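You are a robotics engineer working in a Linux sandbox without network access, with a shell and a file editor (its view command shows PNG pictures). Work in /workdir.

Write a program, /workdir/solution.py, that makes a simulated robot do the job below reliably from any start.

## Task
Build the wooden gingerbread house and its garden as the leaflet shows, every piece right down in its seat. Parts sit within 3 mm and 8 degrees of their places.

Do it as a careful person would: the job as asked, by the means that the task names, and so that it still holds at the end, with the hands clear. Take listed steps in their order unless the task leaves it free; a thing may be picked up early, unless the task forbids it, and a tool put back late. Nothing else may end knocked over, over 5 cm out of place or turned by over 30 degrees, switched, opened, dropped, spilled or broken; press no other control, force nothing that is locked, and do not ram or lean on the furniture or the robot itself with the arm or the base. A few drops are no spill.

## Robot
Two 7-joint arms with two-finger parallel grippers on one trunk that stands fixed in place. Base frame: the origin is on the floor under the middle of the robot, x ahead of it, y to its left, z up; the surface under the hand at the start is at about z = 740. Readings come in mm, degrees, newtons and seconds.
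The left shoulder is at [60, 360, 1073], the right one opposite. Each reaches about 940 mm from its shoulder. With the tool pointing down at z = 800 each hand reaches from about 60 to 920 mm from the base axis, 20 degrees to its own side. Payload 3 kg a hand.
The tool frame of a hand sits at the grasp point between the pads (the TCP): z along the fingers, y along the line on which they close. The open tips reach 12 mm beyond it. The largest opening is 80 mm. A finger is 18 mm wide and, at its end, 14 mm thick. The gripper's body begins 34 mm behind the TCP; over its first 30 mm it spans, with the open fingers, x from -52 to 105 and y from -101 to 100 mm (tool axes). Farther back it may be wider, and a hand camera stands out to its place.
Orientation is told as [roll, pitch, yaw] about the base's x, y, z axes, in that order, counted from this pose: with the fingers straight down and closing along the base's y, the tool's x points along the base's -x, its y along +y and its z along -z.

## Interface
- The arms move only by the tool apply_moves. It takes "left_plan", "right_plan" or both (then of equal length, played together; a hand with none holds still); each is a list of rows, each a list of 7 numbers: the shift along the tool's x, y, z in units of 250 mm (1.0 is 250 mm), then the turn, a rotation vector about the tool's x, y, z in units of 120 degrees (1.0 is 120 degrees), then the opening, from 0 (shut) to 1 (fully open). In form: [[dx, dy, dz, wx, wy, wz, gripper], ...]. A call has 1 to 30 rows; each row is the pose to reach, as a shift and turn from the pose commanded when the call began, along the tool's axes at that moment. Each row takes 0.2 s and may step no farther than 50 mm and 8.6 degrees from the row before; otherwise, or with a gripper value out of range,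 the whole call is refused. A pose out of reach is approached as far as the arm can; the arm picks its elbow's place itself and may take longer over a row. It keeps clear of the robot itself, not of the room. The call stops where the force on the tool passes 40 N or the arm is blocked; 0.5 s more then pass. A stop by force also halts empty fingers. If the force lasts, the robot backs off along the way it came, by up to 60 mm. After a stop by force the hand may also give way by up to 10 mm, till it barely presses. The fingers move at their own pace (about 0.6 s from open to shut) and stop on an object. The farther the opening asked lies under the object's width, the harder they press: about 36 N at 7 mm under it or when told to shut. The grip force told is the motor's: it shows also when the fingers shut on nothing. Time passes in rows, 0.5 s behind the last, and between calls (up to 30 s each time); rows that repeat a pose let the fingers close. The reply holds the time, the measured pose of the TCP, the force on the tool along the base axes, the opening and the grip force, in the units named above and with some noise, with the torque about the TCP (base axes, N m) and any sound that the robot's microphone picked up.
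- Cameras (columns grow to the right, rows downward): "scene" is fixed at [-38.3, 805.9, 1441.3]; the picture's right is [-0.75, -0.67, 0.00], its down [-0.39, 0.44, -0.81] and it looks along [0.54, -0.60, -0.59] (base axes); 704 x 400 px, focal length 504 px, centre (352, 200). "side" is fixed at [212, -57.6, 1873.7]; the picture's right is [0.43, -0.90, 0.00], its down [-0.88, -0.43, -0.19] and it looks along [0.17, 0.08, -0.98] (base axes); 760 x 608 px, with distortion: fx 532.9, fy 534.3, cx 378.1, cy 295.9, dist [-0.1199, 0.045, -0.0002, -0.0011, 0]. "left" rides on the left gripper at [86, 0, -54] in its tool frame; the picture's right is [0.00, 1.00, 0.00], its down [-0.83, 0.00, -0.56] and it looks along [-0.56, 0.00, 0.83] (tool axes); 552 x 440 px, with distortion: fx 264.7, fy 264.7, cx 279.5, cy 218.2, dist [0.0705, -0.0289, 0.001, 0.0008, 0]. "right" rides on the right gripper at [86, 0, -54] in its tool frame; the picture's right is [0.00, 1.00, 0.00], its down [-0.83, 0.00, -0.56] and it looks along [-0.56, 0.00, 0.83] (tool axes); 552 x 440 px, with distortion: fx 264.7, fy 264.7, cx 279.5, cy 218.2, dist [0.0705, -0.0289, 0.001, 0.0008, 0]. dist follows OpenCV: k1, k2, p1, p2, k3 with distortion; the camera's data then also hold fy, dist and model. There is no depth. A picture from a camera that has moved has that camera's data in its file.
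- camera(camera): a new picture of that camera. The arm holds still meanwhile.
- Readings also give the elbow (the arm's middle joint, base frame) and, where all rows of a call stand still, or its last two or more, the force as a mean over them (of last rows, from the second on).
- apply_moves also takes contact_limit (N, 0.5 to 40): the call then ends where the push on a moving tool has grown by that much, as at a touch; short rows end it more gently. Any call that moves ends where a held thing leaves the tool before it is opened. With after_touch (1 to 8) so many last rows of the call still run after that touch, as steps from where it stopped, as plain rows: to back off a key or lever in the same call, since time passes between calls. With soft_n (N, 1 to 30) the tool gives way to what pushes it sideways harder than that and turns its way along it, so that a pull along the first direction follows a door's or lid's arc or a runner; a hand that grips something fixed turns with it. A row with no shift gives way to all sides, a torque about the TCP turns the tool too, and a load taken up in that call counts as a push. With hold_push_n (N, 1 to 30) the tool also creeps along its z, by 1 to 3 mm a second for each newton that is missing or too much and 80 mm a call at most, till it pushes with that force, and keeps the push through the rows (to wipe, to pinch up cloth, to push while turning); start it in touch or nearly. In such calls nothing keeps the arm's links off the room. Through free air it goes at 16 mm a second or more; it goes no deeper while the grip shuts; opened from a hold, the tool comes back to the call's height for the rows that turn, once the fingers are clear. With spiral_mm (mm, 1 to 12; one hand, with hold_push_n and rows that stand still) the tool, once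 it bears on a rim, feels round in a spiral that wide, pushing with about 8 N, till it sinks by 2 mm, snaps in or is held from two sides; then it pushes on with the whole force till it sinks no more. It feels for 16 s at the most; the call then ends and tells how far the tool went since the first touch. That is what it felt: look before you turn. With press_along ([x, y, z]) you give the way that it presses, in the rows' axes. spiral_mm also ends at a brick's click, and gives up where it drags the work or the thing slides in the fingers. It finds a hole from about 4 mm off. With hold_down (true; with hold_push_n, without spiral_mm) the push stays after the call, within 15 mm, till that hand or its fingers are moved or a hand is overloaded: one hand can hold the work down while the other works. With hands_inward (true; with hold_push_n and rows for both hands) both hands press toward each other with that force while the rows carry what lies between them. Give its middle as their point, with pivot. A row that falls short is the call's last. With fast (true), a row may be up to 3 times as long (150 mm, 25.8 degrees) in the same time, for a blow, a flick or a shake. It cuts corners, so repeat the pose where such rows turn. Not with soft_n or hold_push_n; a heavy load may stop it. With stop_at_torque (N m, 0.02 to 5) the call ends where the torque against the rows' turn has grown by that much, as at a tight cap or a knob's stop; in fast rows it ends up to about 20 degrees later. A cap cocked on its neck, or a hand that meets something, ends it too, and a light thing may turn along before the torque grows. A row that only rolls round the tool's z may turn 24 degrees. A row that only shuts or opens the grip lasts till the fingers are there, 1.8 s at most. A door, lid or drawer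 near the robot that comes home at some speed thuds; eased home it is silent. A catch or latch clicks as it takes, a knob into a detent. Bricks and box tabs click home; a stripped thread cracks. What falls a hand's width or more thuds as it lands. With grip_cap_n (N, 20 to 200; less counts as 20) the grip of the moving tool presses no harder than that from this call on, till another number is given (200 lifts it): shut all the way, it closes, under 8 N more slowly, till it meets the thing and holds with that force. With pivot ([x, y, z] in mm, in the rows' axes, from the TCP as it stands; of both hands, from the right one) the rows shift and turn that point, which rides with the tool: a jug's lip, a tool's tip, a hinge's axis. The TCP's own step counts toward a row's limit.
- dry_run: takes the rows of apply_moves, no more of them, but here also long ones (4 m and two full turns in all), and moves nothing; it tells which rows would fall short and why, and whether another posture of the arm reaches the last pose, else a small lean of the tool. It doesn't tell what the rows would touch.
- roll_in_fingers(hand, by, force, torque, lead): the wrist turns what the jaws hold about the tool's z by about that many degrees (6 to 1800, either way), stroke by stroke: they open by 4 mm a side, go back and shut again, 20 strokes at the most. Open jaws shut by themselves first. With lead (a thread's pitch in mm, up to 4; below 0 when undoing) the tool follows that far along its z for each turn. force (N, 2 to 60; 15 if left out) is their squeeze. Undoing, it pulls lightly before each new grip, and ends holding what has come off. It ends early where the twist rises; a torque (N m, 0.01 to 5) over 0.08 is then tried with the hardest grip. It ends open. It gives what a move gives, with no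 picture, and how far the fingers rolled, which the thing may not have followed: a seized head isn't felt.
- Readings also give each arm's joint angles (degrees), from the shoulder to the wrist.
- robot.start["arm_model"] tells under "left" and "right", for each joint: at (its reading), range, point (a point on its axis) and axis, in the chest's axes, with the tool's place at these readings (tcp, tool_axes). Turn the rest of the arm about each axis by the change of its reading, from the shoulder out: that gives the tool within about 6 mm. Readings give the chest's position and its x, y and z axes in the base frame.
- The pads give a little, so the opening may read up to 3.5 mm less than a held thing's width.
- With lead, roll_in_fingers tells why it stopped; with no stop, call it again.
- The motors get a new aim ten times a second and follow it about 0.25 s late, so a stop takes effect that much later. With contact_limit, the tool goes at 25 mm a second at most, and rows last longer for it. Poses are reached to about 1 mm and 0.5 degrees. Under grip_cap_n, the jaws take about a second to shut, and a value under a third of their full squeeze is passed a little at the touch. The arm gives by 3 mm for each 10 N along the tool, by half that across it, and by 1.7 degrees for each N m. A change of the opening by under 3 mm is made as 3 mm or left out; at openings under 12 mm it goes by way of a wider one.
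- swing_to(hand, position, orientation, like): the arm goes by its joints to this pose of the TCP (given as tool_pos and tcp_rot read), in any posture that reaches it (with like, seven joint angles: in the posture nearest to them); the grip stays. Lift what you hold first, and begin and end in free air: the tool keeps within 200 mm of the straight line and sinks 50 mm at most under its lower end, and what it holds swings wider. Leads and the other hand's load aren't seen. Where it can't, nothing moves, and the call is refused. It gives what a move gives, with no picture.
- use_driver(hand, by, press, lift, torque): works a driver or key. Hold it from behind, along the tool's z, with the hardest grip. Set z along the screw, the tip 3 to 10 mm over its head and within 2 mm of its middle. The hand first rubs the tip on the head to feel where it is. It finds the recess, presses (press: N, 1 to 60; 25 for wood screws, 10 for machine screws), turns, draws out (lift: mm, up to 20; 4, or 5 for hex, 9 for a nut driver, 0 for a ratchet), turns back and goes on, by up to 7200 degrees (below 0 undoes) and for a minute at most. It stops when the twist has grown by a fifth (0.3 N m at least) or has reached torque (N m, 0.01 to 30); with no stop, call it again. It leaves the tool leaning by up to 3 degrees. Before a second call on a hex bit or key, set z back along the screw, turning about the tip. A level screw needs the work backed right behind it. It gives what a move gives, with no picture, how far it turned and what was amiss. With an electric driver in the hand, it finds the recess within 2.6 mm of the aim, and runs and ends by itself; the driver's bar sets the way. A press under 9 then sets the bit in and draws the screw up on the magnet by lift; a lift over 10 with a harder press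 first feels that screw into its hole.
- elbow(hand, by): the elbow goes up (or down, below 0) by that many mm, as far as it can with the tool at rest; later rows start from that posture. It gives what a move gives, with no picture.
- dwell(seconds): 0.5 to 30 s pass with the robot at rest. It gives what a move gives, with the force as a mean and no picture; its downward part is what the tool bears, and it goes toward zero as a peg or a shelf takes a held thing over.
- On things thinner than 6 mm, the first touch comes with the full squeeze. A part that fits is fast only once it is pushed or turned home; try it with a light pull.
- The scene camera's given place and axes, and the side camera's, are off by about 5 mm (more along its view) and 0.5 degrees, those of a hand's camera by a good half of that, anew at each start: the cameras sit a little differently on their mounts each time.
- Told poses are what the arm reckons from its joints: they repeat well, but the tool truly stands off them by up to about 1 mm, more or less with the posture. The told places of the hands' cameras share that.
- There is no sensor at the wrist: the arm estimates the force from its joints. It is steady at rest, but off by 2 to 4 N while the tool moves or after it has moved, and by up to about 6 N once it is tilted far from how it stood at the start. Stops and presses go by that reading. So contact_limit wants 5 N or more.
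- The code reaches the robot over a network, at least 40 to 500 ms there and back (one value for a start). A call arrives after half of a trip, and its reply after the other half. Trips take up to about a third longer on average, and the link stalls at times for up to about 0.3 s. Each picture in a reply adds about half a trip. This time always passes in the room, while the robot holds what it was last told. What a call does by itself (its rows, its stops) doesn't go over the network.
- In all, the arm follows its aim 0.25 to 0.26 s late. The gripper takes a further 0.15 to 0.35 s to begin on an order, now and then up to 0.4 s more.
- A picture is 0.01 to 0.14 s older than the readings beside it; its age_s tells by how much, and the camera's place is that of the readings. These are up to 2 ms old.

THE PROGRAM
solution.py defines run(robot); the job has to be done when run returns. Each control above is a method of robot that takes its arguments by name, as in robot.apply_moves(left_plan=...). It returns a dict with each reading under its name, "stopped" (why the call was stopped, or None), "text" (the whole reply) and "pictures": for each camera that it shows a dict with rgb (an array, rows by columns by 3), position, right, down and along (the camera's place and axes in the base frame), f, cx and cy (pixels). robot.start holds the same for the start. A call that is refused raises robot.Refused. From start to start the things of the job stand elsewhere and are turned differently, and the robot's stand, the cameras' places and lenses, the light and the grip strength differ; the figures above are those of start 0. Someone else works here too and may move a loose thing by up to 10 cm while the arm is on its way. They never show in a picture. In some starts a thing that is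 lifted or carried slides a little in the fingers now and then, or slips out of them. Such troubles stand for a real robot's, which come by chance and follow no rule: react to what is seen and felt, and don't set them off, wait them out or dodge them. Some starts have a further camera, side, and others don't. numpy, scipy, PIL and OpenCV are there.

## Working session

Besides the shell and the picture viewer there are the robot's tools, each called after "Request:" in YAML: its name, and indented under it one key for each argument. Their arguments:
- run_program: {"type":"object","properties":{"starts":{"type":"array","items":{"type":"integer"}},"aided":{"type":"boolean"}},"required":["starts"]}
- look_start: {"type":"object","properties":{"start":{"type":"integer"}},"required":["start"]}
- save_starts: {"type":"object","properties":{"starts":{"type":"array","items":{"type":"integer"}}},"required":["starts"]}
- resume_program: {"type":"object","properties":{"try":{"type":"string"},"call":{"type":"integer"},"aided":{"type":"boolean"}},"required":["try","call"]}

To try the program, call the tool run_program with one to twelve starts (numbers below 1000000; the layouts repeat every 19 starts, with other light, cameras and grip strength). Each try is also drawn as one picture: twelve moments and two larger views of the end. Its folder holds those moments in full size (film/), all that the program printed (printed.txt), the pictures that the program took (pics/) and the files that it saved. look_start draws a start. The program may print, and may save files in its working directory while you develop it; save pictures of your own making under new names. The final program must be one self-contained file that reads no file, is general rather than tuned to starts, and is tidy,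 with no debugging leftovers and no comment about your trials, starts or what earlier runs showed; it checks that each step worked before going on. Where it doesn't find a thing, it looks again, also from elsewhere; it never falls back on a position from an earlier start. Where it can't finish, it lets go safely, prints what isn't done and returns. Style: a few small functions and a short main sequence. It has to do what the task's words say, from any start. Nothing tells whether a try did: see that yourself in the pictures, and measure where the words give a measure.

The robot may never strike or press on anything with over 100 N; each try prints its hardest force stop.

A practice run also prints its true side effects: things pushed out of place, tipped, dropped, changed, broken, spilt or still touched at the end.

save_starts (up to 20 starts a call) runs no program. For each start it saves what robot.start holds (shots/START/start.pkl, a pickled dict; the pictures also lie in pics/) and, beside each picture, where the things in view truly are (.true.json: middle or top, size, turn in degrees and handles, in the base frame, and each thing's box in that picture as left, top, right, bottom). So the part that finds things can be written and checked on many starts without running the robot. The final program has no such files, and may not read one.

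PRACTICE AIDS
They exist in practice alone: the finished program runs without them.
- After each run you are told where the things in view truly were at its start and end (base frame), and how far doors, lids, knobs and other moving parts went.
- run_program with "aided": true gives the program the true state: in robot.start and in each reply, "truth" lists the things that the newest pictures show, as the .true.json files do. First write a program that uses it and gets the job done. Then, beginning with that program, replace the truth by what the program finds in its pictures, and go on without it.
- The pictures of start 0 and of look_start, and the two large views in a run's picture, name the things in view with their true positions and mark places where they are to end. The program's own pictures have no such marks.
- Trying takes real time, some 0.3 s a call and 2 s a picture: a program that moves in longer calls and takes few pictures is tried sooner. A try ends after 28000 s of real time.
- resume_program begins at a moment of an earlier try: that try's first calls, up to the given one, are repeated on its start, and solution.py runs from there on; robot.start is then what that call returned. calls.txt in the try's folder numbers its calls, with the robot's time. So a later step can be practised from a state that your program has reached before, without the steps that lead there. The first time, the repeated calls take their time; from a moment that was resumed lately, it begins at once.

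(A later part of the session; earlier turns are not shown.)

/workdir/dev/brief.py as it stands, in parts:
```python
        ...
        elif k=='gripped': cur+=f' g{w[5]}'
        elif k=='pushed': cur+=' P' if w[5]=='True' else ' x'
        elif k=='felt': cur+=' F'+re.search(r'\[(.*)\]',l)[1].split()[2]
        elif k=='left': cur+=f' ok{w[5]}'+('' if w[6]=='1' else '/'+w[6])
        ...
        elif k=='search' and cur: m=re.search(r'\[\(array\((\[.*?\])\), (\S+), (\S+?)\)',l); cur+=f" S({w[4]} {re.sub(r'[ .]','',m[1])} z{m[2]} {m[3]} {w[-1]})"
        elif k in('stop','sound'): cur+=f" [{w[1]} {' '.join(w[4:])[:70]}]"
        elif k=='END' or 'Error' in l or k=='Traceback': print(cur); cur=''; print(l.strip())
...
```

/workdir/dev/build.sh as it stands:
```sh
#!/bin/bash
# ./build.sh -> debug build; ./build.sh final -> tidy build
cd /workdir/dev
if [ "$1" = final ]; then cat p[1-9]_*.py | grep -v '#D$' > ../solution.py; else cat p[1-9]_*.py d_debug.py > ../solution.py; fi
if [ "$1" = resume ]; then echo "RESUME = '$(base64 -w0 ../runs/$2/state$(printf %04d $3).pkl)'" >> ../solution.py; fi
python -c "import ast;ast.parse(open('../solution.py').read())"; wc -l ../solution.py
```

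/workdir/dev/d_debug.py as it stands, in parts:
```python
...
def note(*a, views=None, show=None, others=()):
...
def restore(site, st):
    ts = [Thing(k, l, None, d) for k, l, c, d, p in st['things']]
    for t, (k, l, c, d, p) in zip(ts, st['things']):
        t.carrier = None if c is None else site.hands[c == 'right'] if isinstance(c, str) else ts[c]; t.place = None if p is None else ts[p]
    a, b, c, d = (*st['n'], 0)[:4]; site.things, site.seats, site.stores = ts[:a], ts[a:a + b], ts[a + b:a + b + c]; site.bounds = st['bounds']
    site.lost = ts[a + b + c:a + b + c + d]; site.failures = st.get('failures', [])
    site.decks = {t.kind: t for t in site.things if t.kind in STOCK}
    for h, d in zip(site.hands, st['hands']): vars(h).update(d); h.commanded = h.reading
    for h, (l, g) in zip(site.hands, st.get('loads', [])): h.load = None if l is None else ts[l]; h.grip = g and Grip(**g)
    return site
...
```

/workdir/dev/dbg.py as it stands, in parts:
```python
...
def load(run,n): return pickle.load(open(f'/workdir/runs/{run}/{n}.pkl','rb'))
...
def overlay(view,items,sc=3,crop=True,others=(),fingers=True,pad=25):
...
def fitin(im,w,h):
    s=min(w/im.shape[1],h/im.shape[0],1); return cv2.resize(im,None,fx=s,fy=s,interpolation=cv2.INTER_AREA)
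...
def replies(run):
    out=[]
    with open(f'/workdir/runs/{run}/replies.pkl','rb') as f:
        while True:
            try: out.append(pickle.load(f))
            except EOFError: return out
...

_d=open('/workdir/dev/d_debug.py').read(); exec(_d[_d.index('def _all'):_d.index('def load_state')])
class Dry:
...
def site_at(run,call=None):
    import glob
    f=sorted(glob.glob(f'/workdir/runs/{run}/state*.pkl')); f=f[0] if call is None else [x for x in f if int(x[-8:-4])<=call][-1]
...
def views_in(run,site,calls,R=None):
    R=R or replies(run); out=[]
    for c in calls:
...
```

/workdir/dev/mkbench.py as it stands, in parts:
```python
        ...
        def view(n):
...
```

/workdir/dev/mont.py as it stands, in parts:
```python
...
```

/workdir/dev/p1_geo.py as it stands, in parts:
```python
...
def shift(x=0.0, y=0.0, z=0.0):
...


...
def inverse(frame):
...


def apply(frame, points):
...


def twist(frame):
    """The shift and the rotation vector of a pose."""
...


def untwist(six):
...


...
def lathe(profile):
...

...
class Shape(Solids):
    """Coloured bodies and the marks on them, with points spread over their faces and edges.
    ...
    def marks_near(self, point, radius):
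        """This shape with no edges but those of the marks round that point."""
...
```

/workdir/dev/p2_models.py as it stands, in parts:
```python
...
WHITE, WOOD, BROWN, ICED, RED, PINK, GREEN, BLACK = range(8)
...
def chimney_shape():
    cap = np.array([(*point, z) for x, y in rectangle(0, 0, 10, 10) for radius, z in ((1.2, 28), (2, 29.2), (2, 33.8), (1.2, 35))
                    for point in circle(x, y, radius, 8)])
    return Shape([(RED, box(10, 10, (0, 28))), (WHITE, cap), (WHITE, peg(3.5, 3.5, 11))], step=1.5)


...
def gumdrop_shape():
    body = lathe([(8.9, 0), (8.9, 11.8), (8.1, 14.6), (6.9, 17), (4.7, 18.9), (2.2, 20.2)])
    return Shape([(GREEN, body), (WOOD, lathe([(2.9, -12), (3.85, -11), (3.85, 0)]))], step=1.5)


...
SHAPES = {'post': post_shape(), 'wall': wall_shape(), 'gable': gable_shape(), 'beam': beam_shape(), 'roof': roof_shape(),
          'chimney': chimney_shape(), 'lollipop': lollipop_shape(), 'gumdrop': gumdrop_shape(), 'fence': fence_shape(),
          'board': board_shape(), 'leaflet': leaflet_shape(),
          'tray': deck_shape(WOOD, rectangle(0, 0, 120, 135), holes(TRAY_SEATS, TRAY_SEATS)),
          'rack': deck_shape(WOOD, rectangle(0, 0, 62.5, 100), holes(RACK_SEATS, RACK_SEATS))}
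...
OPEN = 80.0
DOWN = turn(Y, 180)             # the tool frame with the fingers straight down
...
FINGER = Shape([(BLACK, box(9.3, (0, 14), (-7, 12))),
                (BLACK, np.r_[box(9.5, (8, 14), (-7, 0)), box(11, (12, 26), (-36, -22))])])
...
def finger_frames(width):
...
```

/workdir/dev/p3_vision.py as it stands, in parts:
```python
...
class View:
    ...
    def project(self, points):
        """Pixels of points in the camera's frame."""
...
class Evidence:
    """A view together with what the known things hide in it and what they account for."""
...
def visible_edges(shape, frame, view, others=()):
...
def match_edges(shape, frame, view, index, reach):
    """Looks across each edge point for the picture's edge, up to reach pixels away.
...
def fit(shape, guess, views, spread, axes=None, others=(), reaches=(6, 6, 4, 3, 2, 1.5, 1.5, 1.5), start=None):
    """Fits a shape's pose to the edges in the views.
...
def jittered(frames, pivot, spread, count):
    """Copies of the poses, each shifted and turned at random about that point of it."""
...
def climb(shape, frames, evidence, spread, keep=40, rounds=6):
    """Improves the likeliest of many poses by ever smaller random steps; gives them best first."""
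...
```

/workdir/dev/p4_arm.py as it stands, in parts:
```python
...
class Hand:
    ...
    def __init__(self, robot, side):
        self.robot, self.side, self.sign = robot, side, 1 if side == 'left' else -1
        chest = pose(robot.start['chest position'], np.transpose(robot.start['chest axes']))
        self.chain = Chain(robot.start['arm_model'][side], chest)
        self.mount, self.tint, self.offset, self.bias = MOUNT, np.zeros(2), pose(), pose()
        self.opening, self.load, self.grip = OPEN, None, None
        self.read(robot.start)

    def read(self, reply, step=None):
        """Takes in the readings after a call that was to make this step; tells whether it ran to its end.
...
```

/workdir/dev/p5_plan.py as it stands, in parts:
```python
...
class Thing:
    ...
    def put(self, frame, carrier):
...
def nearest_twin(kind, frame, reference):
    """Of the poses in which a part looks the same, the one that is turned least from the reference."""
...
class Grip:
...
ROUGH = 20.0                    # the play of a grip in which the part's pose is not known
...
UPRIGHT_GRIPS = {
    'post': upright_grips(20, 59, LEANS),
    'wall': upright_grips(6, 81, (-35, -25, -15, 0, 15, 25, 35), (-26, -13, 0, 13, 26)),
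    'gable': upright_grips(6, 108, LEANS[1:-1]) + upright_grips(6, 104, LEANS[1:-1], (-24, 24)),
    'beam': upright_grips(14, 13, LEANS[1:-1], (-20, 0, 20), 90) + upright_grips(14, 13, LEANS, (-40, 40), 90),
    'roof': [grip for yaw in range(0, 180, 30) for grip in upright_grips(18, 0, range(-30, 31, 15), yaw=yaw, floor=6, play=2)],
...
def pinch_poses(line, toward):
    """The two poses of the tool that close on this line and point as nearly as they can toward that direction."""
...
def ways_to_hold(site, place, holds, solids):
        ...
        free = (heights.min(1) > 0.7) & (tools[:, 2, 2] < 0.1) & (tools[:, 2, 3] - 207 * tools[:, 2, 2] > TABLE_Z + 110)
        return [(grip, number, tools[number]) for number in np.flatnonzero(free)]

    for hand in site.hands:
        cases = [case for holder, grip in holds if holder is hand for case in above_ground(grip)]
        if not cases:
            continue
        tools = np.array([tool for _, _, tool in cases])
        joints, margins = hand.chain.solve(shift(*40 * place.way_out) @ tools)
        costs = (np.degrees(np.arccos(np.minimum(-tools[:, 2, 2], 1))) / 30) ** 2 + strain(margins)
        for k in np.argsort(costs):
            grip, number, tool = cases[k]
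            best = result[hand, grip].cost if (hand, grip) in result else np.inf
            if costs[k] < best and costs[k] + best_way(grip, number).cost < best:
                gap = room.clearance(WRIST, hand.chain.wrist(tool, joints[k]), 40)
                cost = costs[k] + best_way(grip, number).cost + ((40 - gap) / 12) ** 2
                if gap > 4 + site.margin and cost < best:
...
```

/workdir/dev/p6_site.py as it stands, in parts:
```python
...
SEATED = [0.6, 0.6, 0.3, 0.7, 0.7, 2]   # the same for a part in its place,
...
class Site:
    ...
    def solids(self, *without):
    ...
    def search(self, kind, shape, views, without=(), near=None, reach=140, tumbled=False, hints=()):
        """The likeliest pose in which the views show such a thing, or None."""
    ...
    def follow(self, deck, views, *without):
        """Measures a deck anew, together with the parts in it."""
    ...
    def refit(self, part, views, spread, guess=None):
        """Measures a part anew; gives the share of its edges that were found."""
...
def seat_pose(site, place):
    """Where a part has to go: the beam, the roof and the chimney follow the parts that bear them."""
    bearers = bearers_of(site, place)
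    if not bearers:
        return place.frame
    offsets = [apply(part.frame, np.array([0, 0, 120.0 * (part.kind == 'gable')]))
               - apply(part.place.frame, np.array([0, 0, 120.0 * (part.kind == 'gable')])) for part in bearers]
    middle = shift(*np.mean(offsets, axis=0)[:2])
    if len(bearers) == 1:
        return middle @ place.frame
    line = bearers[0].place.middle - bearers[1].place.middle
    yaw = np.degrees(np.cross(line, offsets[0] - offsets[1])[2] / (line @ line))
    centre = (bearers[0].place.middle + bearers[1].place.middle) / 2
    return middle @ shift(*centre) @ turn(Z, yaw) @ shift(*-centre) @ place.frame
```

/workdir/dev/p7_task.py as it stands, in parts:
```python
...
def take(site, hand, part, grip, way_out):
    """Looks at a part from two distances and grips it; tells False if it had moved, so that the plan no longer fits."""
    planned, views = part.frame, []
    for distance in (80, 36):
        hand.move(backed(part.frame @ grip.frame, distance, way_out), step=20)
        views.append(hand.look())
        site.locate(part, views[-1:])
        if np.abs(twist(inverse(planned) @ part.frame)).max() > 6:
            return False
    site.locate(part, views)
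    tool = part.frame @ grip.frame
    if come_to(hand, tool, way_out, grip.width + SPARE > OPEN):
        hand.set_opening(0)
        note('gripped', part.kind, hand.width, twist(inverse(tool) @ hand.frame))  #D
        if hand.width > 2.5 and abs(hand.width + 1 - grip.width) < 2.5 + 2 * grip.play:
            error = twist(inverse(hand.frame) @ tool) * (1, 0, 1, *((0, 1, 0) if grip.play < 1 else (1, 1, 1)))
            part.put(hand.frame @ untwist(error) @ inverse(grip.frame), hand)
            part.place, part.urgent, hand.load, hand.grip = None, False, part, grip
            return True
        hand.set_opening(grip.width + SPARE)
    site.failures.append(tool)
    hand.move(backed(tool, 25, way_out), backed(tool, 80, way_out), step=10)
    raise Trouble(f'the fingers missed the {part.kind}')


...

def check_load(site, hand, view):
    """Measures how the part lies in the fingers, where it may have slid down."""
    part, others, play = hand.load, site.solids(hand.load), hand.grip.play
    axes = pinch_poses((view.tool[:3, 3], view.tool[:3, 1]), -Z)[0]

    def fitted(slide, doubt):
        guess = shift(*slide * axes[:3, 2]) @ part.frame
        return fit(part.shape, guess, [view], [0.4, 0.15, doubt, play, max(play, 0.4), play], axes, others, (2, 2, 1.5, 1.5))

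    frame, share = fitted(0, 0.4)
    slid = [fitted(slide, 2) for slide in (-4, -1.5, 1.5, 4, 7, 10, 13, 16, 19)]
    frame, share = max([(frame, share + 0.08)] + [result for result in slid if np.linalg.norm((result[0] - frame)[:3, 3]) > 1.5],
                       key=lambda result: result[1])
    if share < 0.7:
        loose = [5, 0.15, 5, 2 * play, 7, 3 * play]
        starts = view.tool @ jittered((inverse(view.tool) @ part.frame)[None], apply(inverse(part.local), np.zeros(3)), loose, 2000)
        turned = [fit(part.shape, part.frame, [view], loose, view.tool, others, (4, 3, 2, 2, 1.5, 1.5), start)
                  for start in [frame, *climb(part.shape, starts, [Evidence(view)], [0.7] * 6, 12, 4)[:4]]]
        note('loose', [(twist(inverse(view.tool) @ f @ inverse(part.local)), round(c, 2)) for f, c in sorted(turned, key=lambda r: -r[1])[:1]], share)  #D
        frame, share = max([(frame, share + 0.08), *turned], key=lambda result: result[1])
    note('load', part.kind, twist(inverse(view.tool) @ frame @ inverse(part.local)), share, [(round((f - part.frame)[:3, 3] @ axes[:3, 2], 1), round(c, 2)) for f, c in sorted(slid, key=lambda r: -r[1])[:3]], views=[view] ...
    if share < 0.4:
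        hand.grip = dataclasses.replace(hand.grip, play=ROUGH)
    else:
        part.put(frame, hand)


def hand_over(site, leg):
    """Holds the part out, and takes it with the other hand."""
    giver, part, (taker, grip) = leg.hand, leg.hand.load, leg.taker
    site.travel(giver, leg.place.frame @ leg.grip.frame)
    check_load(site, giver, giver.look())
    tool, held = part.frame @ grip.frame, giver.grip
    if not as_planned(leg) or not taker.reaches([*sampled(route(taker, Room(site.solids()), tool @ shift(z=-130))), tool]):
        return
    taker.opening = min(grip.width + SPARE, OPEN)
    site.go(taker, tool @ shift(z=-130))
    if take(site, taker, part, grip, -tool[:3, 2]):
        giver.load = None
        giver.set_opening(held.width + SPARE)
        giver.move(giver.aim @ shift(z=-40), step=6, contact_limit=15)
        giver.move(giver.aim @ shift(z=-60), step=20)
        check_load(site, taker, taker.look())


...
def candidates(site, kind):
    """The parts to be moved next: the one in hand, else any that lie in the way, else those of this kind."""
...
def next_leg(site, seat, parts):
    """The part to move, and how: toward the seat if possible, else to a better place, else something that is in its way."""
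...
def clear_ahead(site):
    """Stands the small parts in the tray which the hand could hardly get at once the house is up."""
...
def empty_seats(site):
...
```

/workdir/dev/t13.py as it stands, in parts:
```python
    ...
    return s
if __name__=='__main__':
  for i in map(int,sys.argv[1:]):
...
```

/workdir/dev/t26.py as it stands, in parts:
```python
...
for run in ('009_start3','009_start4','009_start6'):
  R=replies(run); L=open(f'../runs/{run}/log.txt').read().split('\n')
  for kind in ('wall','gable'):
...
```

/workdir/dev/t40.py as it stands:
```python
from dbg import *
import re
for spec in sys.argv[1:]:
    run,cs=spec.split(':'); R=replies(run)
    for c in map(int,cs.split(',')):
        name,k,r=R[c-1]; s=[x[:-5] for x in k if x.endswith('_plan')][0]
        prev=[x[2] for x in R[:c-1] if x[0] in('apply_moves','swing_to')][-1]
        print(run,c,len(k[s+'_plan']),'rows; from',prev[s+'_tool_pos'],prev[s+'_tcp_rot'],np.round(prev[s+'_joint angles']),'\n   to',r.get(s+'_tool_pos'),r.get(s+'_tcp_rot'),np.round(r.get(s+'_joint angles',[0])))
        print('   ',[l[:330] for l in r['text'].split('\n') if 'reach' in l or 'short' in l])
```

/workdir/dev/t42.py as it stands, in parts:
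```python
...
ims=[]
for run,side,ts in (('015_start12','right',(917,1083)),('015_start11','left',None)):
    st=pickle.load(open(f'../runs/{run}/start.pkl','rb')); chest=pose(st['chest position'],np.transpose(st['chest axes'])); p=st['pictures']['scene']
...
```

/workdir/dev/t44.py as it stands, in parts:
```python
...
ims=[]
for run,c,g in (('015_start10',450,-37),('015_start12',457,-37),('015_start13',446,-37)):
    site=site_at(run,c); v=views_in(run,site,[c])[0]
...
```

View /tmp/m.png

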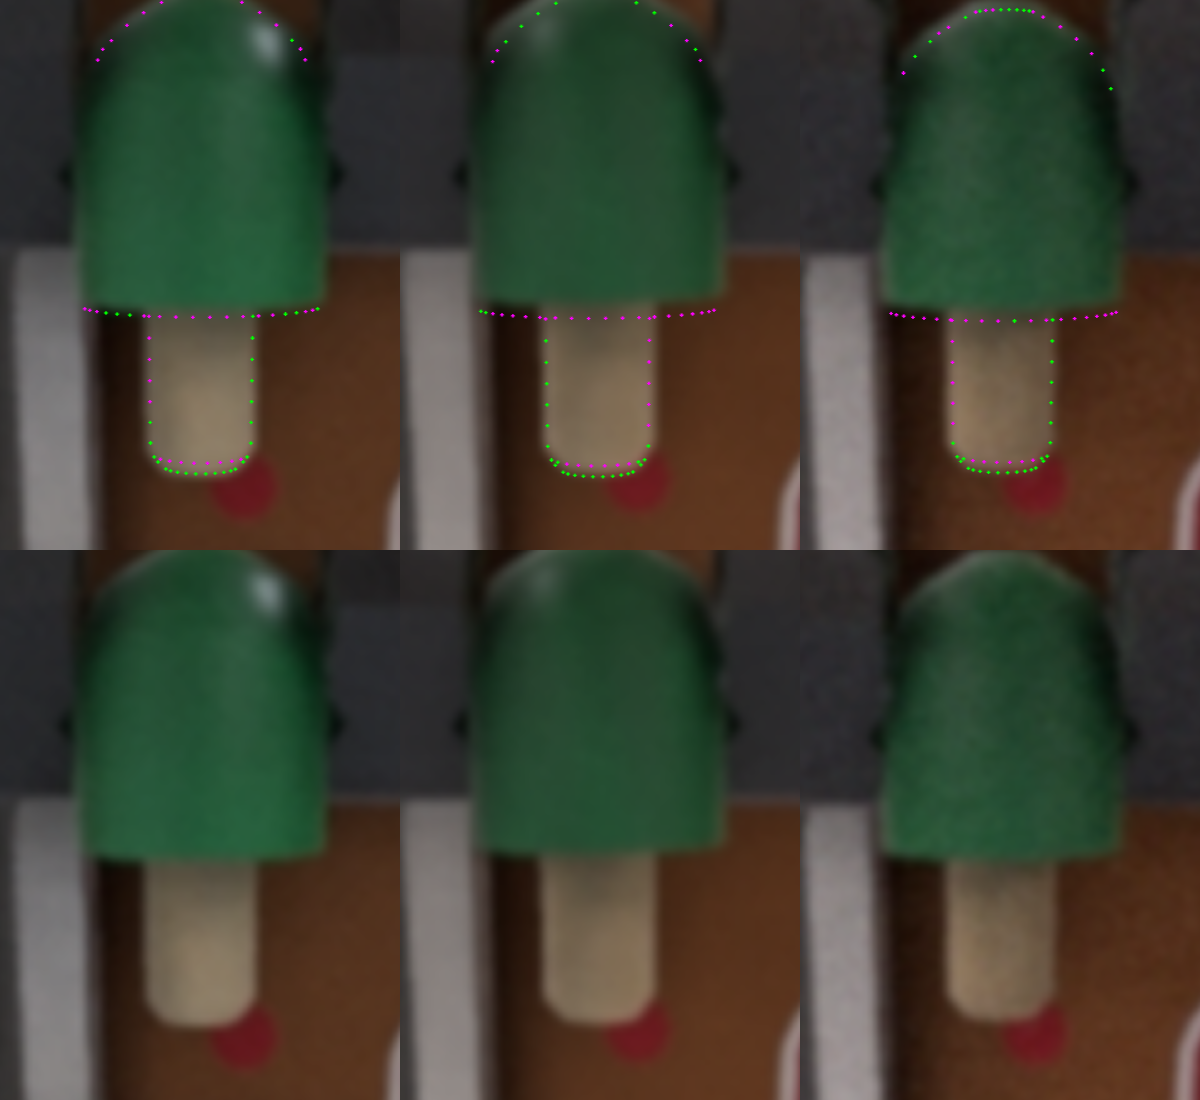

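```bash
cd /workdir/dev; cat > t45.py <<'E'
from dbg import *
import re
# held views: nominal pose + residuals by edge group
def held_views(kind,runs):
    out=[]
    for run in runs:
        R=replies(run); cur=None
        for l in open(f'../runs/{run}/log.txt'):
            w=l.split()
            if len(w)<5: continue
            if w[3]=='LEG': cur=None if w[4]!=kind or w[8]!='0.25' else dict(six=np.array(re.search(r'\[(.*)\]',l)[1].split(),float),n=0)
            if cur and w[3]=='gripped': cur['err']=np.array(re.search(r'\[(.*)\]',l)[1].split(),float)
            if cur and w[3]=='load' and cur['n']==0 and 'err' in cur:
                c=int(w[1][1:]); site=site_at(run,c); v=views_in(run,site,[c],R)[0]; cur['n']=1
                G=untwist(cur['six'])@inverse(DOWN); T=v.tool@untwist(-cur['err']*(1,0,1,0,1,0))@inverse(G)
                v.hand=copy.copy(v.hand); v.hand.robot=None
                out.append((run,c,round(cur['six'][4]),v,T))
    return out
if __name__=='__main__':
    runs=[f'015_start{i}' for i in(10,11,12,13)]+[f'013_start{i}' for i in(7,8,9,10)]
    pickle.dump({k:held_views(k,runs) for k in('gumdrop','chimney')},open('/tmp/held.pkl','wb'))
E
cat > t46.py <<'E'
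from dbg import *
D=pickle.load(open('/tmp/held.pkl','rb'))
for kind in sys.argv[1:]:
    sh=SHAPES[kind]; acc=collections.defaultdict(list)
    for run,c,tilt,v,T in D[kind]:
        others=[(FINGER,v.tool@f) for f in finger_frames(v.width)]
        f,s=fit(sh,T,[v],[0.4,0.15,0.4,0.25,0.4,0.25],v.tool,others,(2,2,1.5,1.5))
        f2,s2=fit(sh,T,[v],[5,0.15,5,0.5,7,0.75],v.tool,others,(4,3,2,2,1.5,1.5))
        tip=np.array([0,0,-12.])
        print(run[-2:],c,tilt,round(s,2),apply(inverse(T)@f,tip)-tip,round(s2,2),apply(inverse(T)@f2,tip)-tip)
        idx=visible_edges(sh,f,v,others); P,A,sc,off,st=match_edges(sh,f,v,idx,2.5)
        for p,a,d,w,t in zip(P,A,off*sc,st,sh.tangents[idx]):
            if w>0.4:
                ring=abs(t[2])<0.1
                sg=np.sign(a[2]) if ring else np.sign(a[:2]@p[:2])
                acc[(tilt<-20,'ring' if ring else 'side',round(p[2]) if ring else round(p[2]/6)*6)].append(d*sg)
    for k in sorted(acc): print(k,len(acc[k]),round(np.median(acc[k]),2),end=' | ')
    print()
E
export OMP_NUM_THREADS=1; python t45.py; python t46.py gumdrop chimney
```

```text
10 450 -37 0.46 [ 0.12 -0.04  0.19] 0.6 [-1.25 -0.11  0.32]
10 493 -20 0.63 [0.24 0.03 0.16] 0.8 [ 0.53  0.03 -0.01]
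10 522 55 0.78 [-0.17  0.01  0.09] 0.78 [ 0.03 -0.    0.38]
10 552 -20 0.68 [-0.41  0.05  0.11] 0.76 [-2.02 -0.31  0.38]
10 581 -20 0.71 [-0.27 -0.03  0.31] 0.75 [-1.36  0.09  0.5 ]
11 440 -37 0.52 [ 0.09 -0.02  0.18] 0.69 [-1.23 -0.07  0.33]
11 467 55 0.77 [-0.02  0.01  0.23] 0.77 [-0.09  0.05  1.75]
11 494 -20 0.78 [-0.31  0.    0.25] 0.78 [-1.22 -0.04  0.38]
11 535 40 0.78 [0.34 0.02 0.13] 0.78 [0.51 0.09 1.61]
12 457 -37 0.49 [-0.21 -0.07  0.18] 0.69 [-1.66 -0.22  0.32]
12 493 -37 0.51 [ 0.48  0.07 -0.05] 0.76 [-1.93  0.06  0.51]
12 527 -20 0.63 [ 0.15  0.01 -0.09] 0.77 [ 1.35  0.04 -0.51]
13 446 -37 0.46 [ 0.18 -0.11  0.01] 0.57 [-0.4  -0.12  0.21]
13 483 -37 0.73 [-0.36 -0.02  0.15] 0.75 [-1.71  0.02  0.1 ]
13 510 -20 0.58 [-0.07  0.06  0.03] 0.79 [-1.64 -0.03  0.6 ]
13 539 -20 0.69 [0.11 0.07 0.16] 0.78 [0.18 0.15 0.01]
t7 491 -37 0.6 [0.11 0.01 0.01] 0.73 [ 0.12 -0.01  0.22]
t7 520 -40 0.62 [-0.15  0.16  0.14] 0.77 [-2.16  0.04  0.11]
t7 547 -20 0.6 [ 0.14 -0.19 -0.11] 0.77 [-0.89 -0.24  0.38]
t7 573 -20 0.57 [0.06 0.13 0.04] 0.74 [-1.    0.19  0.31]
t8 487 -37 0.53 [ 0.23 -0.06  0.22] 0.71 [-0.61 -0.07  0.36]
t8 514 -37 0.57 [0.16 0.05 0.19] 0.72 [-0.35  0.11  0.34]
t8 542 -20 0.29 [-0.05  0.01  0.21] 0.65 [-0.37 -0.04  0.64]
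t8 569 -20 0.75 [-0.27 -0.05  0.29] 0.79 [-1.22 -0.07  0.51]
t9 502 -37 0.2 [-0.08 -0.02  0.02] 0.58 [-3.36  0.07 -0.67]
t9 527 0 0.81 [-0.24 -0.   -0.21] 0.82 [ 0.18 -0.01 -0.9 ]
t9 552 -40 0.75 [-0.61  0.06  0.19] 0.77 [-1.46  0.06  0.28]
t9 577 -20 0.47 [-0.02  0.04  0.31] 0.77 [-0.33  0.    0.56]
t9 603 -20 0.57 [0.1  0.01 0.21] 0.74 [0.17 0.02 0.17]
10 452 -37 0.35 [-0.11  0.02  0.03] 0.46 [-1.28 -0.02  0.41]
(False, 'ring', -12) 107 -0.01 | (False, 'ring', -11) 167 -0.18 | (False, 'ring', 0) 260 0.34 | (False, 'ring', 12) 66 0.05 | (False, 'ring', 15) 7 -0.02 | (False, 'ring', 17) 25 0.29 | (False, 'ring', 19) 13 -0.15 | (False, 'ring', 20) 128 0.09 | (False, 'side', -12) 56 0.15 | (False, 'side', -6) 108 0.18 | (False, 'side', 12) 4 0.05 | (False, 'side', 18) 138 0.07 | (True, 'ring', -12) 122 0.07 | (True, 'ring', -11) 111 -0.46 | (True, 'ring', 0) 261 0.59 | (True, 'ring', 15) 1 0.26 | (True, 'ring', 17) 11 0.13 | (True, 'ring', 19) 6 0.21 | (True, 'ring', 20) 115 0.05 | (True, 'side', -12) 52 0.09 | (True, 'side', -6) 104 0.28 | (True, 'side', 0) 58 0.26 | (True, 'side', 18) 115 0.03 | 
11 350 0 0.65 [0.55 0.07 0.1 ] 0.61 [0.88 0.02 0.02]
12 357 0 0.73 [ 0.56  0.13 -0.02] 0.71 [ 0.78  0.06 -0.19]
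13 355 0 0.67 [ 0.13 -0.07 -0.24] 0.66 [ 1.63 -0.42 -0.99]
t7 354 0 0.69 [-0.08  0.38  0.17] 0.67 [-0.14  0.63  0.24]
t9 423 0 0.71 [ 0.28  0.12 -0.37] 0.67 [ 1.35  0.24 -0.9 ]
(False, 'ring', -10) 25 -0.22 | (False, 'ring', 0) 65 0.29 | (False, 'ring', 28) 75 0.38 | (False, 'ring', 29) 75 -0.05 | (False, 'ring', 34) 27 -0.12 | (False, 'ring', 35) 164 0.02 | (False, 'side', -12) 8 0.01 | (False, 'side', -6) 10 0.02 | (False, 'side', 0) 20 -0.19 | (False, 'side', 6) 40 -0.06 | (False, 'side', 12) 40 -0.04 | (False, 'side', 18) 40 -0.05 | (False, 'side', 24) 40 -0.02 | (False, 'side', 30) 52 0.25 | (False, 'side', 36) 23 0.57 | 
```

```bash
cd /workdir/dev; python - <<'E'
s=open('p2_models.py').read()
s=s.replace('''    body = lathe([(8.9, 0), (8.9, 11.8), (8.1, 14.6), (6.9, 17), (4.7, 18.9), (2.2, 20.2)])
    return Shape([(GREEN, body), (WOOD, lathe([(2.9, -12), (3.85, -11), (3.85, 0)]))], step=1.5)
''','''    body = lathe([(9, 0.45), (9, 11.8), (8.2, 14.6), (7, 17), (4.7, 18.9), (2.2, 20.2)])
    return Shape([(GREEN, body), (WOOD, lathe([(2.6, -12), (4.05, -11.55), (4.05, 0.45)]))], step=1.5)
''')
open('p2_models.py','w').write(s)
E
export OMP_NUM_THREADS=1; python t46.py gumdrop | cut -c1-900; cat > t47.py <<'E'
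from dbg import *
D=pickle.load(open('/tmp/held.pkl','rb')); ims=[]
for run,c,tilt,v,T in D['chimney'][:3]:
    sh=SHAPES['chimney']
    px=v.project(apply(inverse(v.camera)@T,sh.corners)); lo=(px.min(0)-8).astype(int); hi=lo+np.array([100,130])
    ims.append(overlay(v,[(sh,T)],sc=4,crop=False)[::-1,::-1][lo[1]*4:hi[1]*4,lo[0]*4:hi[0]*4][::-1,::-1])
cv2.imwrite('/tmp/m.png',np.hstack(ims))
E
python t47.py
```

```text
10 450 -37 0.68 [-0.05 -0.02  0.23] 0.68 [-0.53 -0.03  0.23]
10 493 -20 0.75 [ 0.25 -0.02  0.24] 0.78 [ 0.88 -0.05  0.13]
10 522 55 0.78 [-0.2  -0.01 -0.21] 0.78 [-0.12 -0.02 -0.74]
10 552 -20 0.75 [-0.33 -0.05  0.07] 0.77 [-1.37 -0.18  0.52]
10 581 -20 0.72 [-0.2   0.05  0.14] 0.76 [-0.38  0.12  0.58]
11 440 -37 0.72 [-0.09  0.06  0.19] 0.72 [-0.55  0.11  0.19]
11 467 55 0.77 [-0.12  0.01  0.18] 0.77 [-0.05  0.03  0.63]
11 494 -20 0.77 [-0.23 -0.04  0.11] 0.79 [ 0.22 -0.05  0.43]
11 535 40 0.77 [ 0.39  0.03 -0.03] 0.77 [0.6  0.07 0.3 ]
12 457 -37 0.73 [-0.35  0.01  0.19] 0.73 [-1.22 -0.13  0.21]
12 493 -37 0.76 [-0.06 -0.08  0.09] 0.78 [-1.6  -0.06  0.41]
12 527 -20 0.72 [ 0.47 -0.07 -0.06] 0.79 [ 1.7  -0.1  -0.37]
13 446 -37 0.69 [ 0.29 -0.06  0.13] 0.71 [ 0.21 -0.04  0.1 ]
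13 483 -37 0.77 [-0.48  0.   -0.13] 0.77 [-1.28  0.02 -0.01]
13 510 -20 0.69 [ 0.11 -0.07  0.05] 0.71 [ 1.19 -0.11 -0.34]
13 539 -20 0.76 [0.24 0.11 0.15] 0.8 [0.88 0.16 0.09]
t7 491 -37 0.76 [ 0.37 -0.03  0.16] 0.77 [ 0.62 -0.04  0.13]
t7 520 -40 0.77 [-0.04 -0.03 -0.22] 0.79 [-2.03 -0.08 -0.07]
t7 547 -20 0.72 [ 0.27 -0.06  0.03] 0.74 [ 1.44 -0.09 -0.32]
t7 573 -20 0.65 [0.09 0.04 0.07] 0.73 [0.51 0.29 0.14]
t8 487 -37 0.73 [ 0.17 -0.    0.25] 0.72 [-0.11 -0.    0.25]
t8 514 -37 0.76 [ 0.14 -0.02  0.25] 0.77 [-0.11 -0.01  0.24]
t8 542 -20 0.37 [ 0.01 -0.11  0.37] 0.72 [ 0.4  -0.18  0.63]
t8 569 -20 0.73 [ 0.14  0.06 -0.11] 0.76 [-1.1   0.24  0.73]
t9 502 -37 0.23 [0.02 0.02 0.04] 0.24 [-0.56  0.04 -0.37]
t9 527 0 0.76 [ 0.04 -0.01 -0.26] 0.8 [ 0.7  -0.01 -0.34]
t9 552 -40 0.79 [-0.34 -0.09  0.02] 0.79 [-1.26 -0.1   0.12]
t9 577 -20 0.75 [ 0.3  -0.08  0.53] 0.79 [ 0.69 -0.09  0.58]
t9 603 -20 0.75 [0.31 0.02 0.27] 0.73 [0.6  0.08 0.21]
10 452 -37 0.51 [0.04 0.01 0.53] 0.71 [-0.63 -0.02  0.67]
(False, 'ring', -12) 167 0.19 | (False, 'ring', 0) 245 0.01 | (False, 'ring', 12) 66 -0.0 | (False, 'ring', 15) 7 -0.05 | (False, 'ring', 17) 28 0.18 | (False, 'ring', 19) 11 -0.12 | (False, 'ring', 20) 127 0.04 | (False, 'side', -12) 56 0.05 | (False, 'side', -6) 106 0.05 | (False, 'side', 12) 4 -0.02 | (False, 'side', 18) 137 0.08 | (True, 'ring', -12) 203 -0.01 | (True, 'ring', 0) 277 0.15 | (True, 'ring', 17) 13 0.1 | (True, 'ring', 19) 5 -0.18 | (True, 'ring', 20) 114 0.01 | (True, 'side', -12) 76 -0.01 | (True, 'side', -6) 104 0.07 | (True, 'side', 0) 54 0.07 | (True, 'side', 18) 117 0.06 | 
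```

View /tmp/m.png

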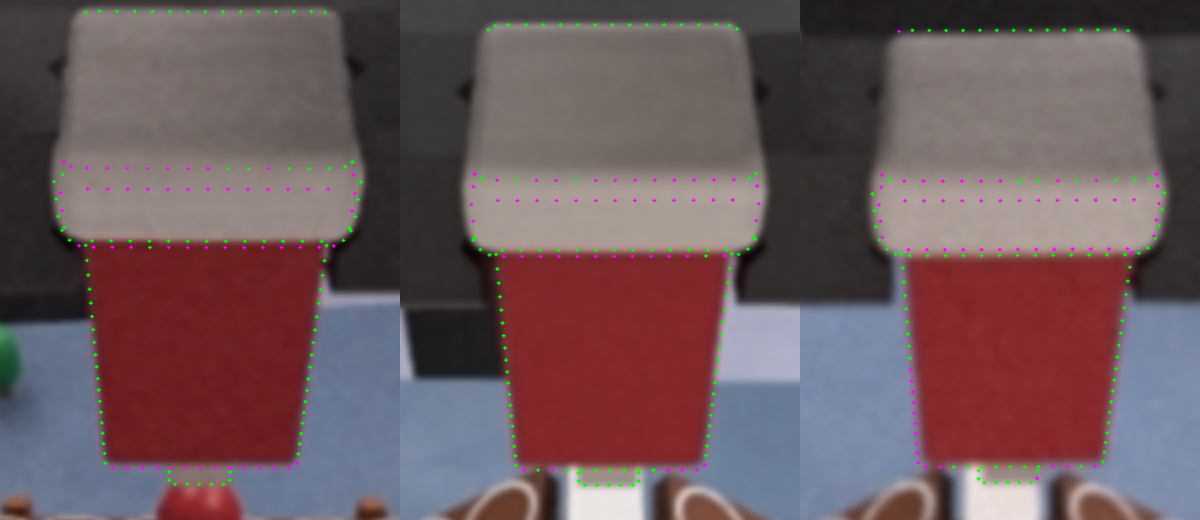

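```bash
cd /workdir/dev; sed -i 's/(RED, box(10, 10, (0, 28))), (WHITE, cap), (WHITE, peg(3.5, 3.5, 11))/(RED, box(10, 10, (0.5, 28.5))), (WHITE, cap), (WHITE, peg(3.5, 3.5, 11.5) + 0.5 * Z)/' p2_models.py; cat > t48.py <<'E'
from dbg import *
ims=[]
for run,cs in (('015_start10',(361,363,371)),('015_start11',(350,352,359)),('015_start12',(357,359,366)),('015_start13',(355,357))):
    site=site_at(run,cs[0]); R=replies(run); vs=views_in(run,site,cs,R)
    ch=next(t for t in site.things if t.kind=='chimney'); site.things.remove(ch)
    beam=next(t for t in site.things if t.kind=='beam'); seat=next(s for s in site.seats if s.kind=='chimney'); board=site.decks['board']
    for k,v in enumerate(vs):
        site.follow(board,[v]); site.refit(beam,vs[:k+1][-2:],SEATED)
        S=seat_pose(site,seat); hole=beam.shape.marks_near(np.array([0,0,20.]),10)
        held=[(ch.shape,v.tool@inverse(UPRIGHT_GRIPS['chimney'][4].frame))]
        f,s=fit(hole,beam.frame,vs[:k+1][-2:],[1.5,1.5,0.1,0.05,0.05,0.05],seat.frame,held,(3,3,2,1.5,1.5))
        print(run[-2:],cs[k],'seat-nominal',twist(inverse(seat.frame)@S)[:3],'beam',twist(inverse(beam.place.frame)@nearest_twin('beam',beam.frame,beam.place.frame)),'hole-seat in tool',(apply(f,np.array([0,0,20.]))-S[:3,3])@v.tool[:3,:3],round(s,2))
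        if k<2 and run[-1] in '12': ims.append(fitin(overlay(v,[(beam.shape,beam.frame)],sc=3,others=site.solids(beam)+held),330,700))
H=max(i.shape[0] for i in ims); cv2.imwrite('/tmp/m.png',np.hstack([np.pad(i,((0,H-i.shape[0]),(0,0),(0,0))) for i in ims]))
E
OMP_NUM_THREADS=1 python t48.py
```

```text
10 361 seat-nominal [-0.6  -0.53 -0.  ] beam [-0.6  -0.53 -0.    0.02  0.74  0.41] hole-seat in tool [ 0.44 -0.12 -0.44] 0.66
10 363 seat-nominal [-1.49 -0.71 -0.01] beam [-1.49 -0.71 -0.01  0.26  0.38  0.61] hole-seat in tool [ 0.1  -0.08 -0.09] 0.8
10 371 seat-nominal [-0.52 -0.61 -0.  ] beam [-0.52 -0.61 -0.    0.25 -0.11  0.78] hole-seat in tool [ 0.57 -0.08 -0.52] 0.79
11 350 seat-nominal [-0.58  0.3   0.  ] beam [-0.58  0.3   0.   -0.5   0.92 -0.42] hole-seat in tool [-0.14  0.23  0.  ] 0.66
11 352 seat-nominal [-0.96  0.43 -0.  ] beam [-0.96  0.43 -0.   -0.3   1.72 -0.29] hole-seat in tool [-0.41  0.12  0.  ] 0.8
11 359 seat-nominal [-0.55  0.52  0.  ] beam [-0.55  0.52  0.   -0.08  1.44 -0.13] hole-seat in tool [-0.13  0.02  0.01] 0.8
12 357 seat-nominal [ 0.4 -0.7 -0. ] beam [ 0.4  -0.7   0.05  0.24  0.2   0.16] hole-seat in tool [ 0.19  0.01 -0.05] 0.66
12 359 seat-nominal [ 0.39 -0.52 -0.  ] beam [ 0.39 -0.52  0.06  0.71  0.24  0.03] hole-seat in tool [ 0.16  0.05 -0.05] 0.77
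12 366 seat-nominal [ 0.35 -0.44 -0.  ] beam [ 0.35 -0.44 -0.    0.97  0.22  0.13] hole-seat in tool [0.16 0.07 0.01] 0.8
13 355 seat-nominal [ 0.66 -0.49  0.  ] beam [ 0.66 -0.49  0.08  0.7   0.21  0.11] hole-seat in tool [ 0.06  0.04 -0.07] 0.66
13 357 seat-nominal [ 0.58 -0.16  0.  ] beam [ 0.58 -0.15  0.14  1.13  0.27  0.06] hole-seat in tool [-0.1   0.05 -0.13] 0.79
```

View /tmp/m.png

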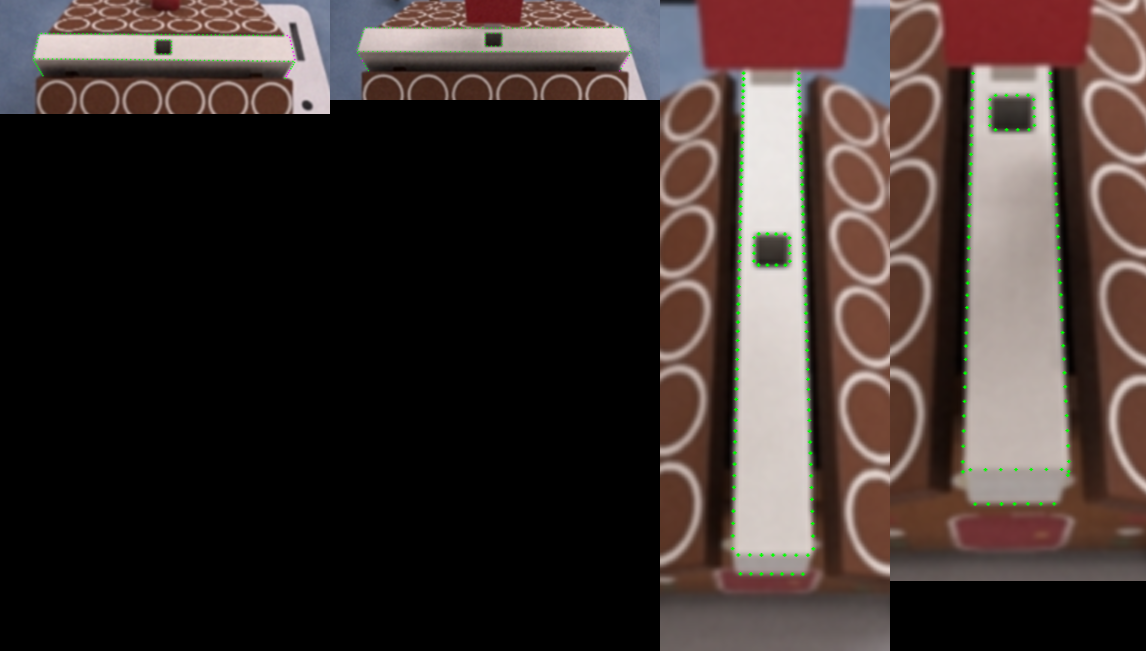

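```bash
cd /workdir/dev; python - <<'E'
s=open('p6_site.py').read()
s=s.replace('''    offsets = [apply(part.frame, np.array([0, 0, 120.0 * (part.kind == 'gable')]))
               - apply(part.place.frame, np.array([0, 0, 120.0 * (part.kind == 'gable')])) for part in bearers]
''','''    top = (120 if bearers[0].kind == 'gable' else 20) * Z
    offsets = [apply(part.frame, top) - apply(part.place.frame, top) for part in bearers]
''')
open('p6_site.py','w').write(s)
s=open('p7_task.py').read()
a=s.index("def check_load("); b=s.index("def hand_over(")
s=s[:a]+'''def check_load(site, hand, view):
    """Measures how the part lies in the fingers: where it was gripped, slid down from there, or turned as well."""
    part, others, play, before = hand.load, site.solids(hand.load), hand.grip.play, view.tool @ hand.hold
    axes = pinch_poses((view.tool[:3, 3], view.tool[:3, 1]), -Z)[0]

    def fitted(slide, doubt):
        guess = shift(*slide * axes[:3, 2]) @ before
        return fit(part.shape, guess, [view], [0.4, 0.15, doubt, play, max(play, 0.4), play], axes, others, (2, 2, 1.5, 1.5))

    still, share = fitted(0, 0.4)
    slid = [fitted(slide, 2) for slide in (-4, -1.5, 1.5, 4, 7, 10, 13, 16, 19)]
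    frame, share = max([(still, share + 0.08)] + [result for result in slid if np.linalg.norm((result[0] - still)[:3, 3]) > 1.5],
                       key=lambda result: result[1])
    if share < 0.7:
        loose = [5, 0.15, 5, 2 * play, 7, 3 * play]
        starts = view.tool @ jittered(hand.hold[None], inverse(hand.hold)[:3, 3], loose, 2000)
        turned = [fit(part.shape, before, [view], loose, view.tool, others, (4, 3, 2, 2, 1.5, 1.5), start)
                  for start in [frame, *climb(part.shape, starts, [Evidence(view)], [0.7] * 6, 12, 4)[:4]]]
        note('loose', [(twist(inverse(view.tool) @ f @ inverse(hand.hold)), round(c, 2)) for f, c in sorted(turned, key=lambda r: -r[1])[:1]], share)  #D
        frame, share = max([(frame, share + 0.08), *turned], key=lambda result: result[1])
    note('load', part.kind, twist(inverse(view.tool) @ frame @ inverse(hand.hold)), share, 'still' if frame is still else 'MOVED', views=[view], show=[(part.shape, frame)], others=others)  #D
    if share < 0.4:
        hand.grip = dataclasses.replace(hand.grip, play=ROUGH)
        return
    part.put(frame, hand)
    if frame is not still or play > 1:
        hand.hold = part.local


'''+s[b:]
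s=s.replace("part.place, part.urgent, hand.load, hand.grip = None, False, part, grip","part.place, part.urgent, hand.load, hand.grip, hand.hold = None, False, part, grip, part.local")
open('p7_task.py','w').write(s)
s=open('p4_arm.py').read()
s=s.replace("        self.opening, self.load, self.grip = OPEN, None, None\n","        self.opening, self.load, self.grip = OPEN, None, None\n        self.hold = None                # the load's pose in the hand since it last moved there\n")
open('p4_arm.py','w').write(s)
s=open('d_debug.py').read()
s=s.replace("h.grip = g and Grip(**g)","h.grip = g and Grip(**g); h.hold = h.load and h.load.local")
open('d_debug.py','w').write(s)
s=open('brief.py').read()
s=s.replace("        elif k=='pushed'","        elif k=='load' and 'MOVED' in l: cur+=' M'+str([round(float(x)) for x in re.search(r'\\[(.*?)\\]',l)[1].split()]).replace(' ','')\n        elif k=='pushed'")
s=s.replace("        elif k in('stop','sound'):","        elif k=='stop' and 'it sank' in l: cur+=' @'\n        elif k=='stop' and 'dry_run' in l: cur+=' d'\n        elif k in('stop','sound'):")
open('brief.py','w').write(s)
E
./build.sh; cat t36.py; export OMP_NUM_THREADS=1; cat > t49.py <<'E'
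from dbg import *
site=site_at('015_start12',539); site.failures=[]
seat=empty_seats(site)[0]; t=time.time()
try:
    part,leg=next_leg(site,seat,candidates(site,seat.kind)); print(part.kind,leg.hand.side,leg.cost,twist(leg.grip.frame@DOWN),leg.place.frame[:3,3],time.time()-t)
except Trouble as e: print(e)
site=site_at('015_start12',47); 
VERBOSE=True
import dbg; dbg.VERBOSE=True; dbg.carry_out=lambda site,part,leg:(print('->',leg.hand.side,leg.cost),setattr(part,'place',leg.place)); dbg.clear_ahead(site)
E
python t49.py; ./seg.sh 015_start11 506 519 "refit" 200; python t40.py 015_start11:515
```

```text
2073 ../solution.py
from t16 import *
site=site_at('012_start5',833)
seat=empty_seats(site)[0]
t=time.time(); p,leg=next_leg(site,seat,candidates(site,'fence')); print(leg.cost,twist(leg.grip.frame@DOWN),site.margin,time.time()-t)
gumdrop left 11.39662190389874 [  0.    -0.    12.   -10.32  23.46  46.98] [434.15 308.68 754.  ] 37.07566595077515
ahead chimney [ 557.01 -400.65  763.72] 5.2975179493391256e-08 5.2975179493391256e-08
ahead gumdrop [ 385.78 -309.3   756.21] 1.3478702294737843e-08 1.3478702294737843e-08
ahead gumdrop [ 429.02 -370.05  756.03] 0.0901574851786153 0.0901574851786153
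ahead gumdrop [ 613.1  -416.16  756.32] 4.918903326685154e-09 4.918903326685154e-09
ahead gumdrop [718.57  37.83 756.33] 99 1.887507950725833e-07
c506 LEG gumdrop left 6.0 18 0.25 [0 0 15.96 0 -20 0.] goal 
c515 stop apply_moves left hand out of reach, approached as far as the arm can: row 2 (row 2: the arm is stretched; short by 4.0 mm and 0.0 degrees) [2.7, -0.1, 1.3] 
c517 TROUBLE the fingers missed the gumdrop 
c519 LEG gumdrop left 8.4 18 0.25 [0 0 16.67 0 40 0.] goal 
015_start11 515 3 rows; from [757.1, -32.6, 771.4] [-0.2, -20.0, 58.1] [ 40.  87. -26.  23.   6.  72.  94.] 
   to [757.0, -32.7, 770.6] [-0.2, -20.0, 58.1] [ 40.  86. -26.  25.   6.  72.  94.]
    ['left hand out of reach, approached as far as the arm can: row 2 (row 2: the arm is stretched; short by 4.0 mm and 0.0 degrees)']Traceback (most recent call last):
  File "/workdir/dev/t49.py", line 9, in <module>
    import dbg; dbg.VERBOSE=True; dbg.carry_out=lambda site,part,leg:(print('->',leg.hand.side,leg.cost),setattr(part,'place',leg.place)); dbg.clear_ahead(site)
                                                                                                                                           ~~~~~~~~~~~~~~~^^^^^^
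  File "/workdir/dev/p7_task.py", line 293, in clear_ahead
    dump_state(site)  #D
    ~~~~~~~~~~^^^^^^
  File "<string>", line 10, in dump_state
NameError: name '_LOG' is not defined
```

```bash
cd /workdir/dev; sed -i 's/joints, margins = hand.chain.solve(shift(\*40 \* place.way_out) @ tools)/joints, margins = hand.chain.solve(tools)/' p5_plan.py; grep -n "hand.chain.solve(tools)" p5_plan.py; ./build.sh; export OMP_NUM_THREADS=1; (timeout 500 python t13.py 1 3 5 14 &  timeout 500 python t13.py 15 16 17 18; wait) | sed 's/([0-9]*s)//g; s/po:[lr]0w20\/[-0-9]* //g'
```

```text
271:        joints, margins = hand.chain.solve(tools)
2073 ../solution.py
15 wa:r6w6/35 wa:l6w6/-35 ga:l0w6/0 ga:l0w6/0 be:l0w14/0 ro:r3w18/-15 ro:l3w18/15 ch:l0w24/0 lo:l1w10/25 lo:r0w10/10 gu:r10w18/37 gu:r10w18/37 gu:l2w18/20 gu:l2w18/20 fe:r4w56/-25 fe:r3w56/-25 84
1 wa:l6w6/-35 wa:l6w6/-35 ga:l0w6/0 ga:l0w6/0 be:l1w14/10 ro:l3w18/-15 ro:l4w18/28 ch:l0w24/0 lo:r7w10/0>o>l1w10/10 lo:r0w10/10 gu:l10w18/37 gu:l10w18/37 gu:l2w18/20 gu:l2w18/20 fe:l4w56/-25 fe:r3w56/-25 86
3 wa:l6w6/-35 wa:l6w6/-35 ga:l0w6/0 ga:l0w6/0 be:l0w14/0 ro:r3w18/15 ro:l3w18/-15 ch:r15w24/71 lo:r0w10/10 lo:r0w10/10 gu:r15w18/0>o>l9w18/40 gu:r15w18/0>o>l9w18/40 gu:r3w18/15 gu:r3w18/15 fe:r6w56/-40 fe:r3w56/-25 86
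16 wa:l6w6/-35 wa:l6w6/35 ga:l0w6/0 ga:l0w6/0 be:l0w14/0 ro:r3w18/15 ro:r3w18/15 ch:r0w24/0 lo:l0w10/10 lo:r0w10/10 gu:l10w18/37 gu:r10w18/37 gu:l2w18/20 gu:l2w18/20 fe:l4w56/-25 fe:r3w56/-25 90
5 wa:l6w6/-35 wa:l6w6/-35 ga:l0w6/0 ga:l0w6/0 be:r0w14/0 ro:r3w18/-15 ro:l3w18/-15 ch:r0w24/0 lo:l0w10/10 lo:l0w10/10 gu:r10w18/37 gu:r10w18/37 gu:r2w18/20 gu:r2w18/20 fe:l4w56/-25 fe:l3w56/-25 76
17 wa:l6w6/35 wa:l6w6/-35 ga:l0w6/0 ga:l0w6/0 be:l0w14/0 ro:l3w18/-15 ro:l4w18/28 ch:r21w20/101>_>r6w24/46 lo:r4w10/0 lo:r0w10/10 gu:l10w18/37 gu:l10w18/37 gu:l2w18/20 gu:l2w18/20 fe:l4w56/-25 fe:r3w56/-25 79
14 wa:l6w6/-35 wa:l6w6/-35 ga:l0w6/0 ga:l0w6/0 be:l1w14/10 ro:r4w18/-40 ro:l3w18/-15 ch:r5w24/10 lo:r0w10/10 lo:r1w10/10 gu:r10w18/37 gu:r10w18/37 gu:r2w18/20 gu:r2w18/20 fe:r4w56/-25 fe:r3w56/-25 63
18 wa:l6w6/-35 wa:l6w6/-35 ga:l0w6/0 ga:l0w6/0 be:l0w14/0 ro:l3w18/15 ro:l3w18/-15 ch:r0w24/0 lo:l2w10/25 lo:r0w10/10 gu:l10w18/37 gu:r10w18/37 gu:l2w18/20 gu:l2w18/20 fe:l4w56/-25 fe:l3w56/-25 84
```

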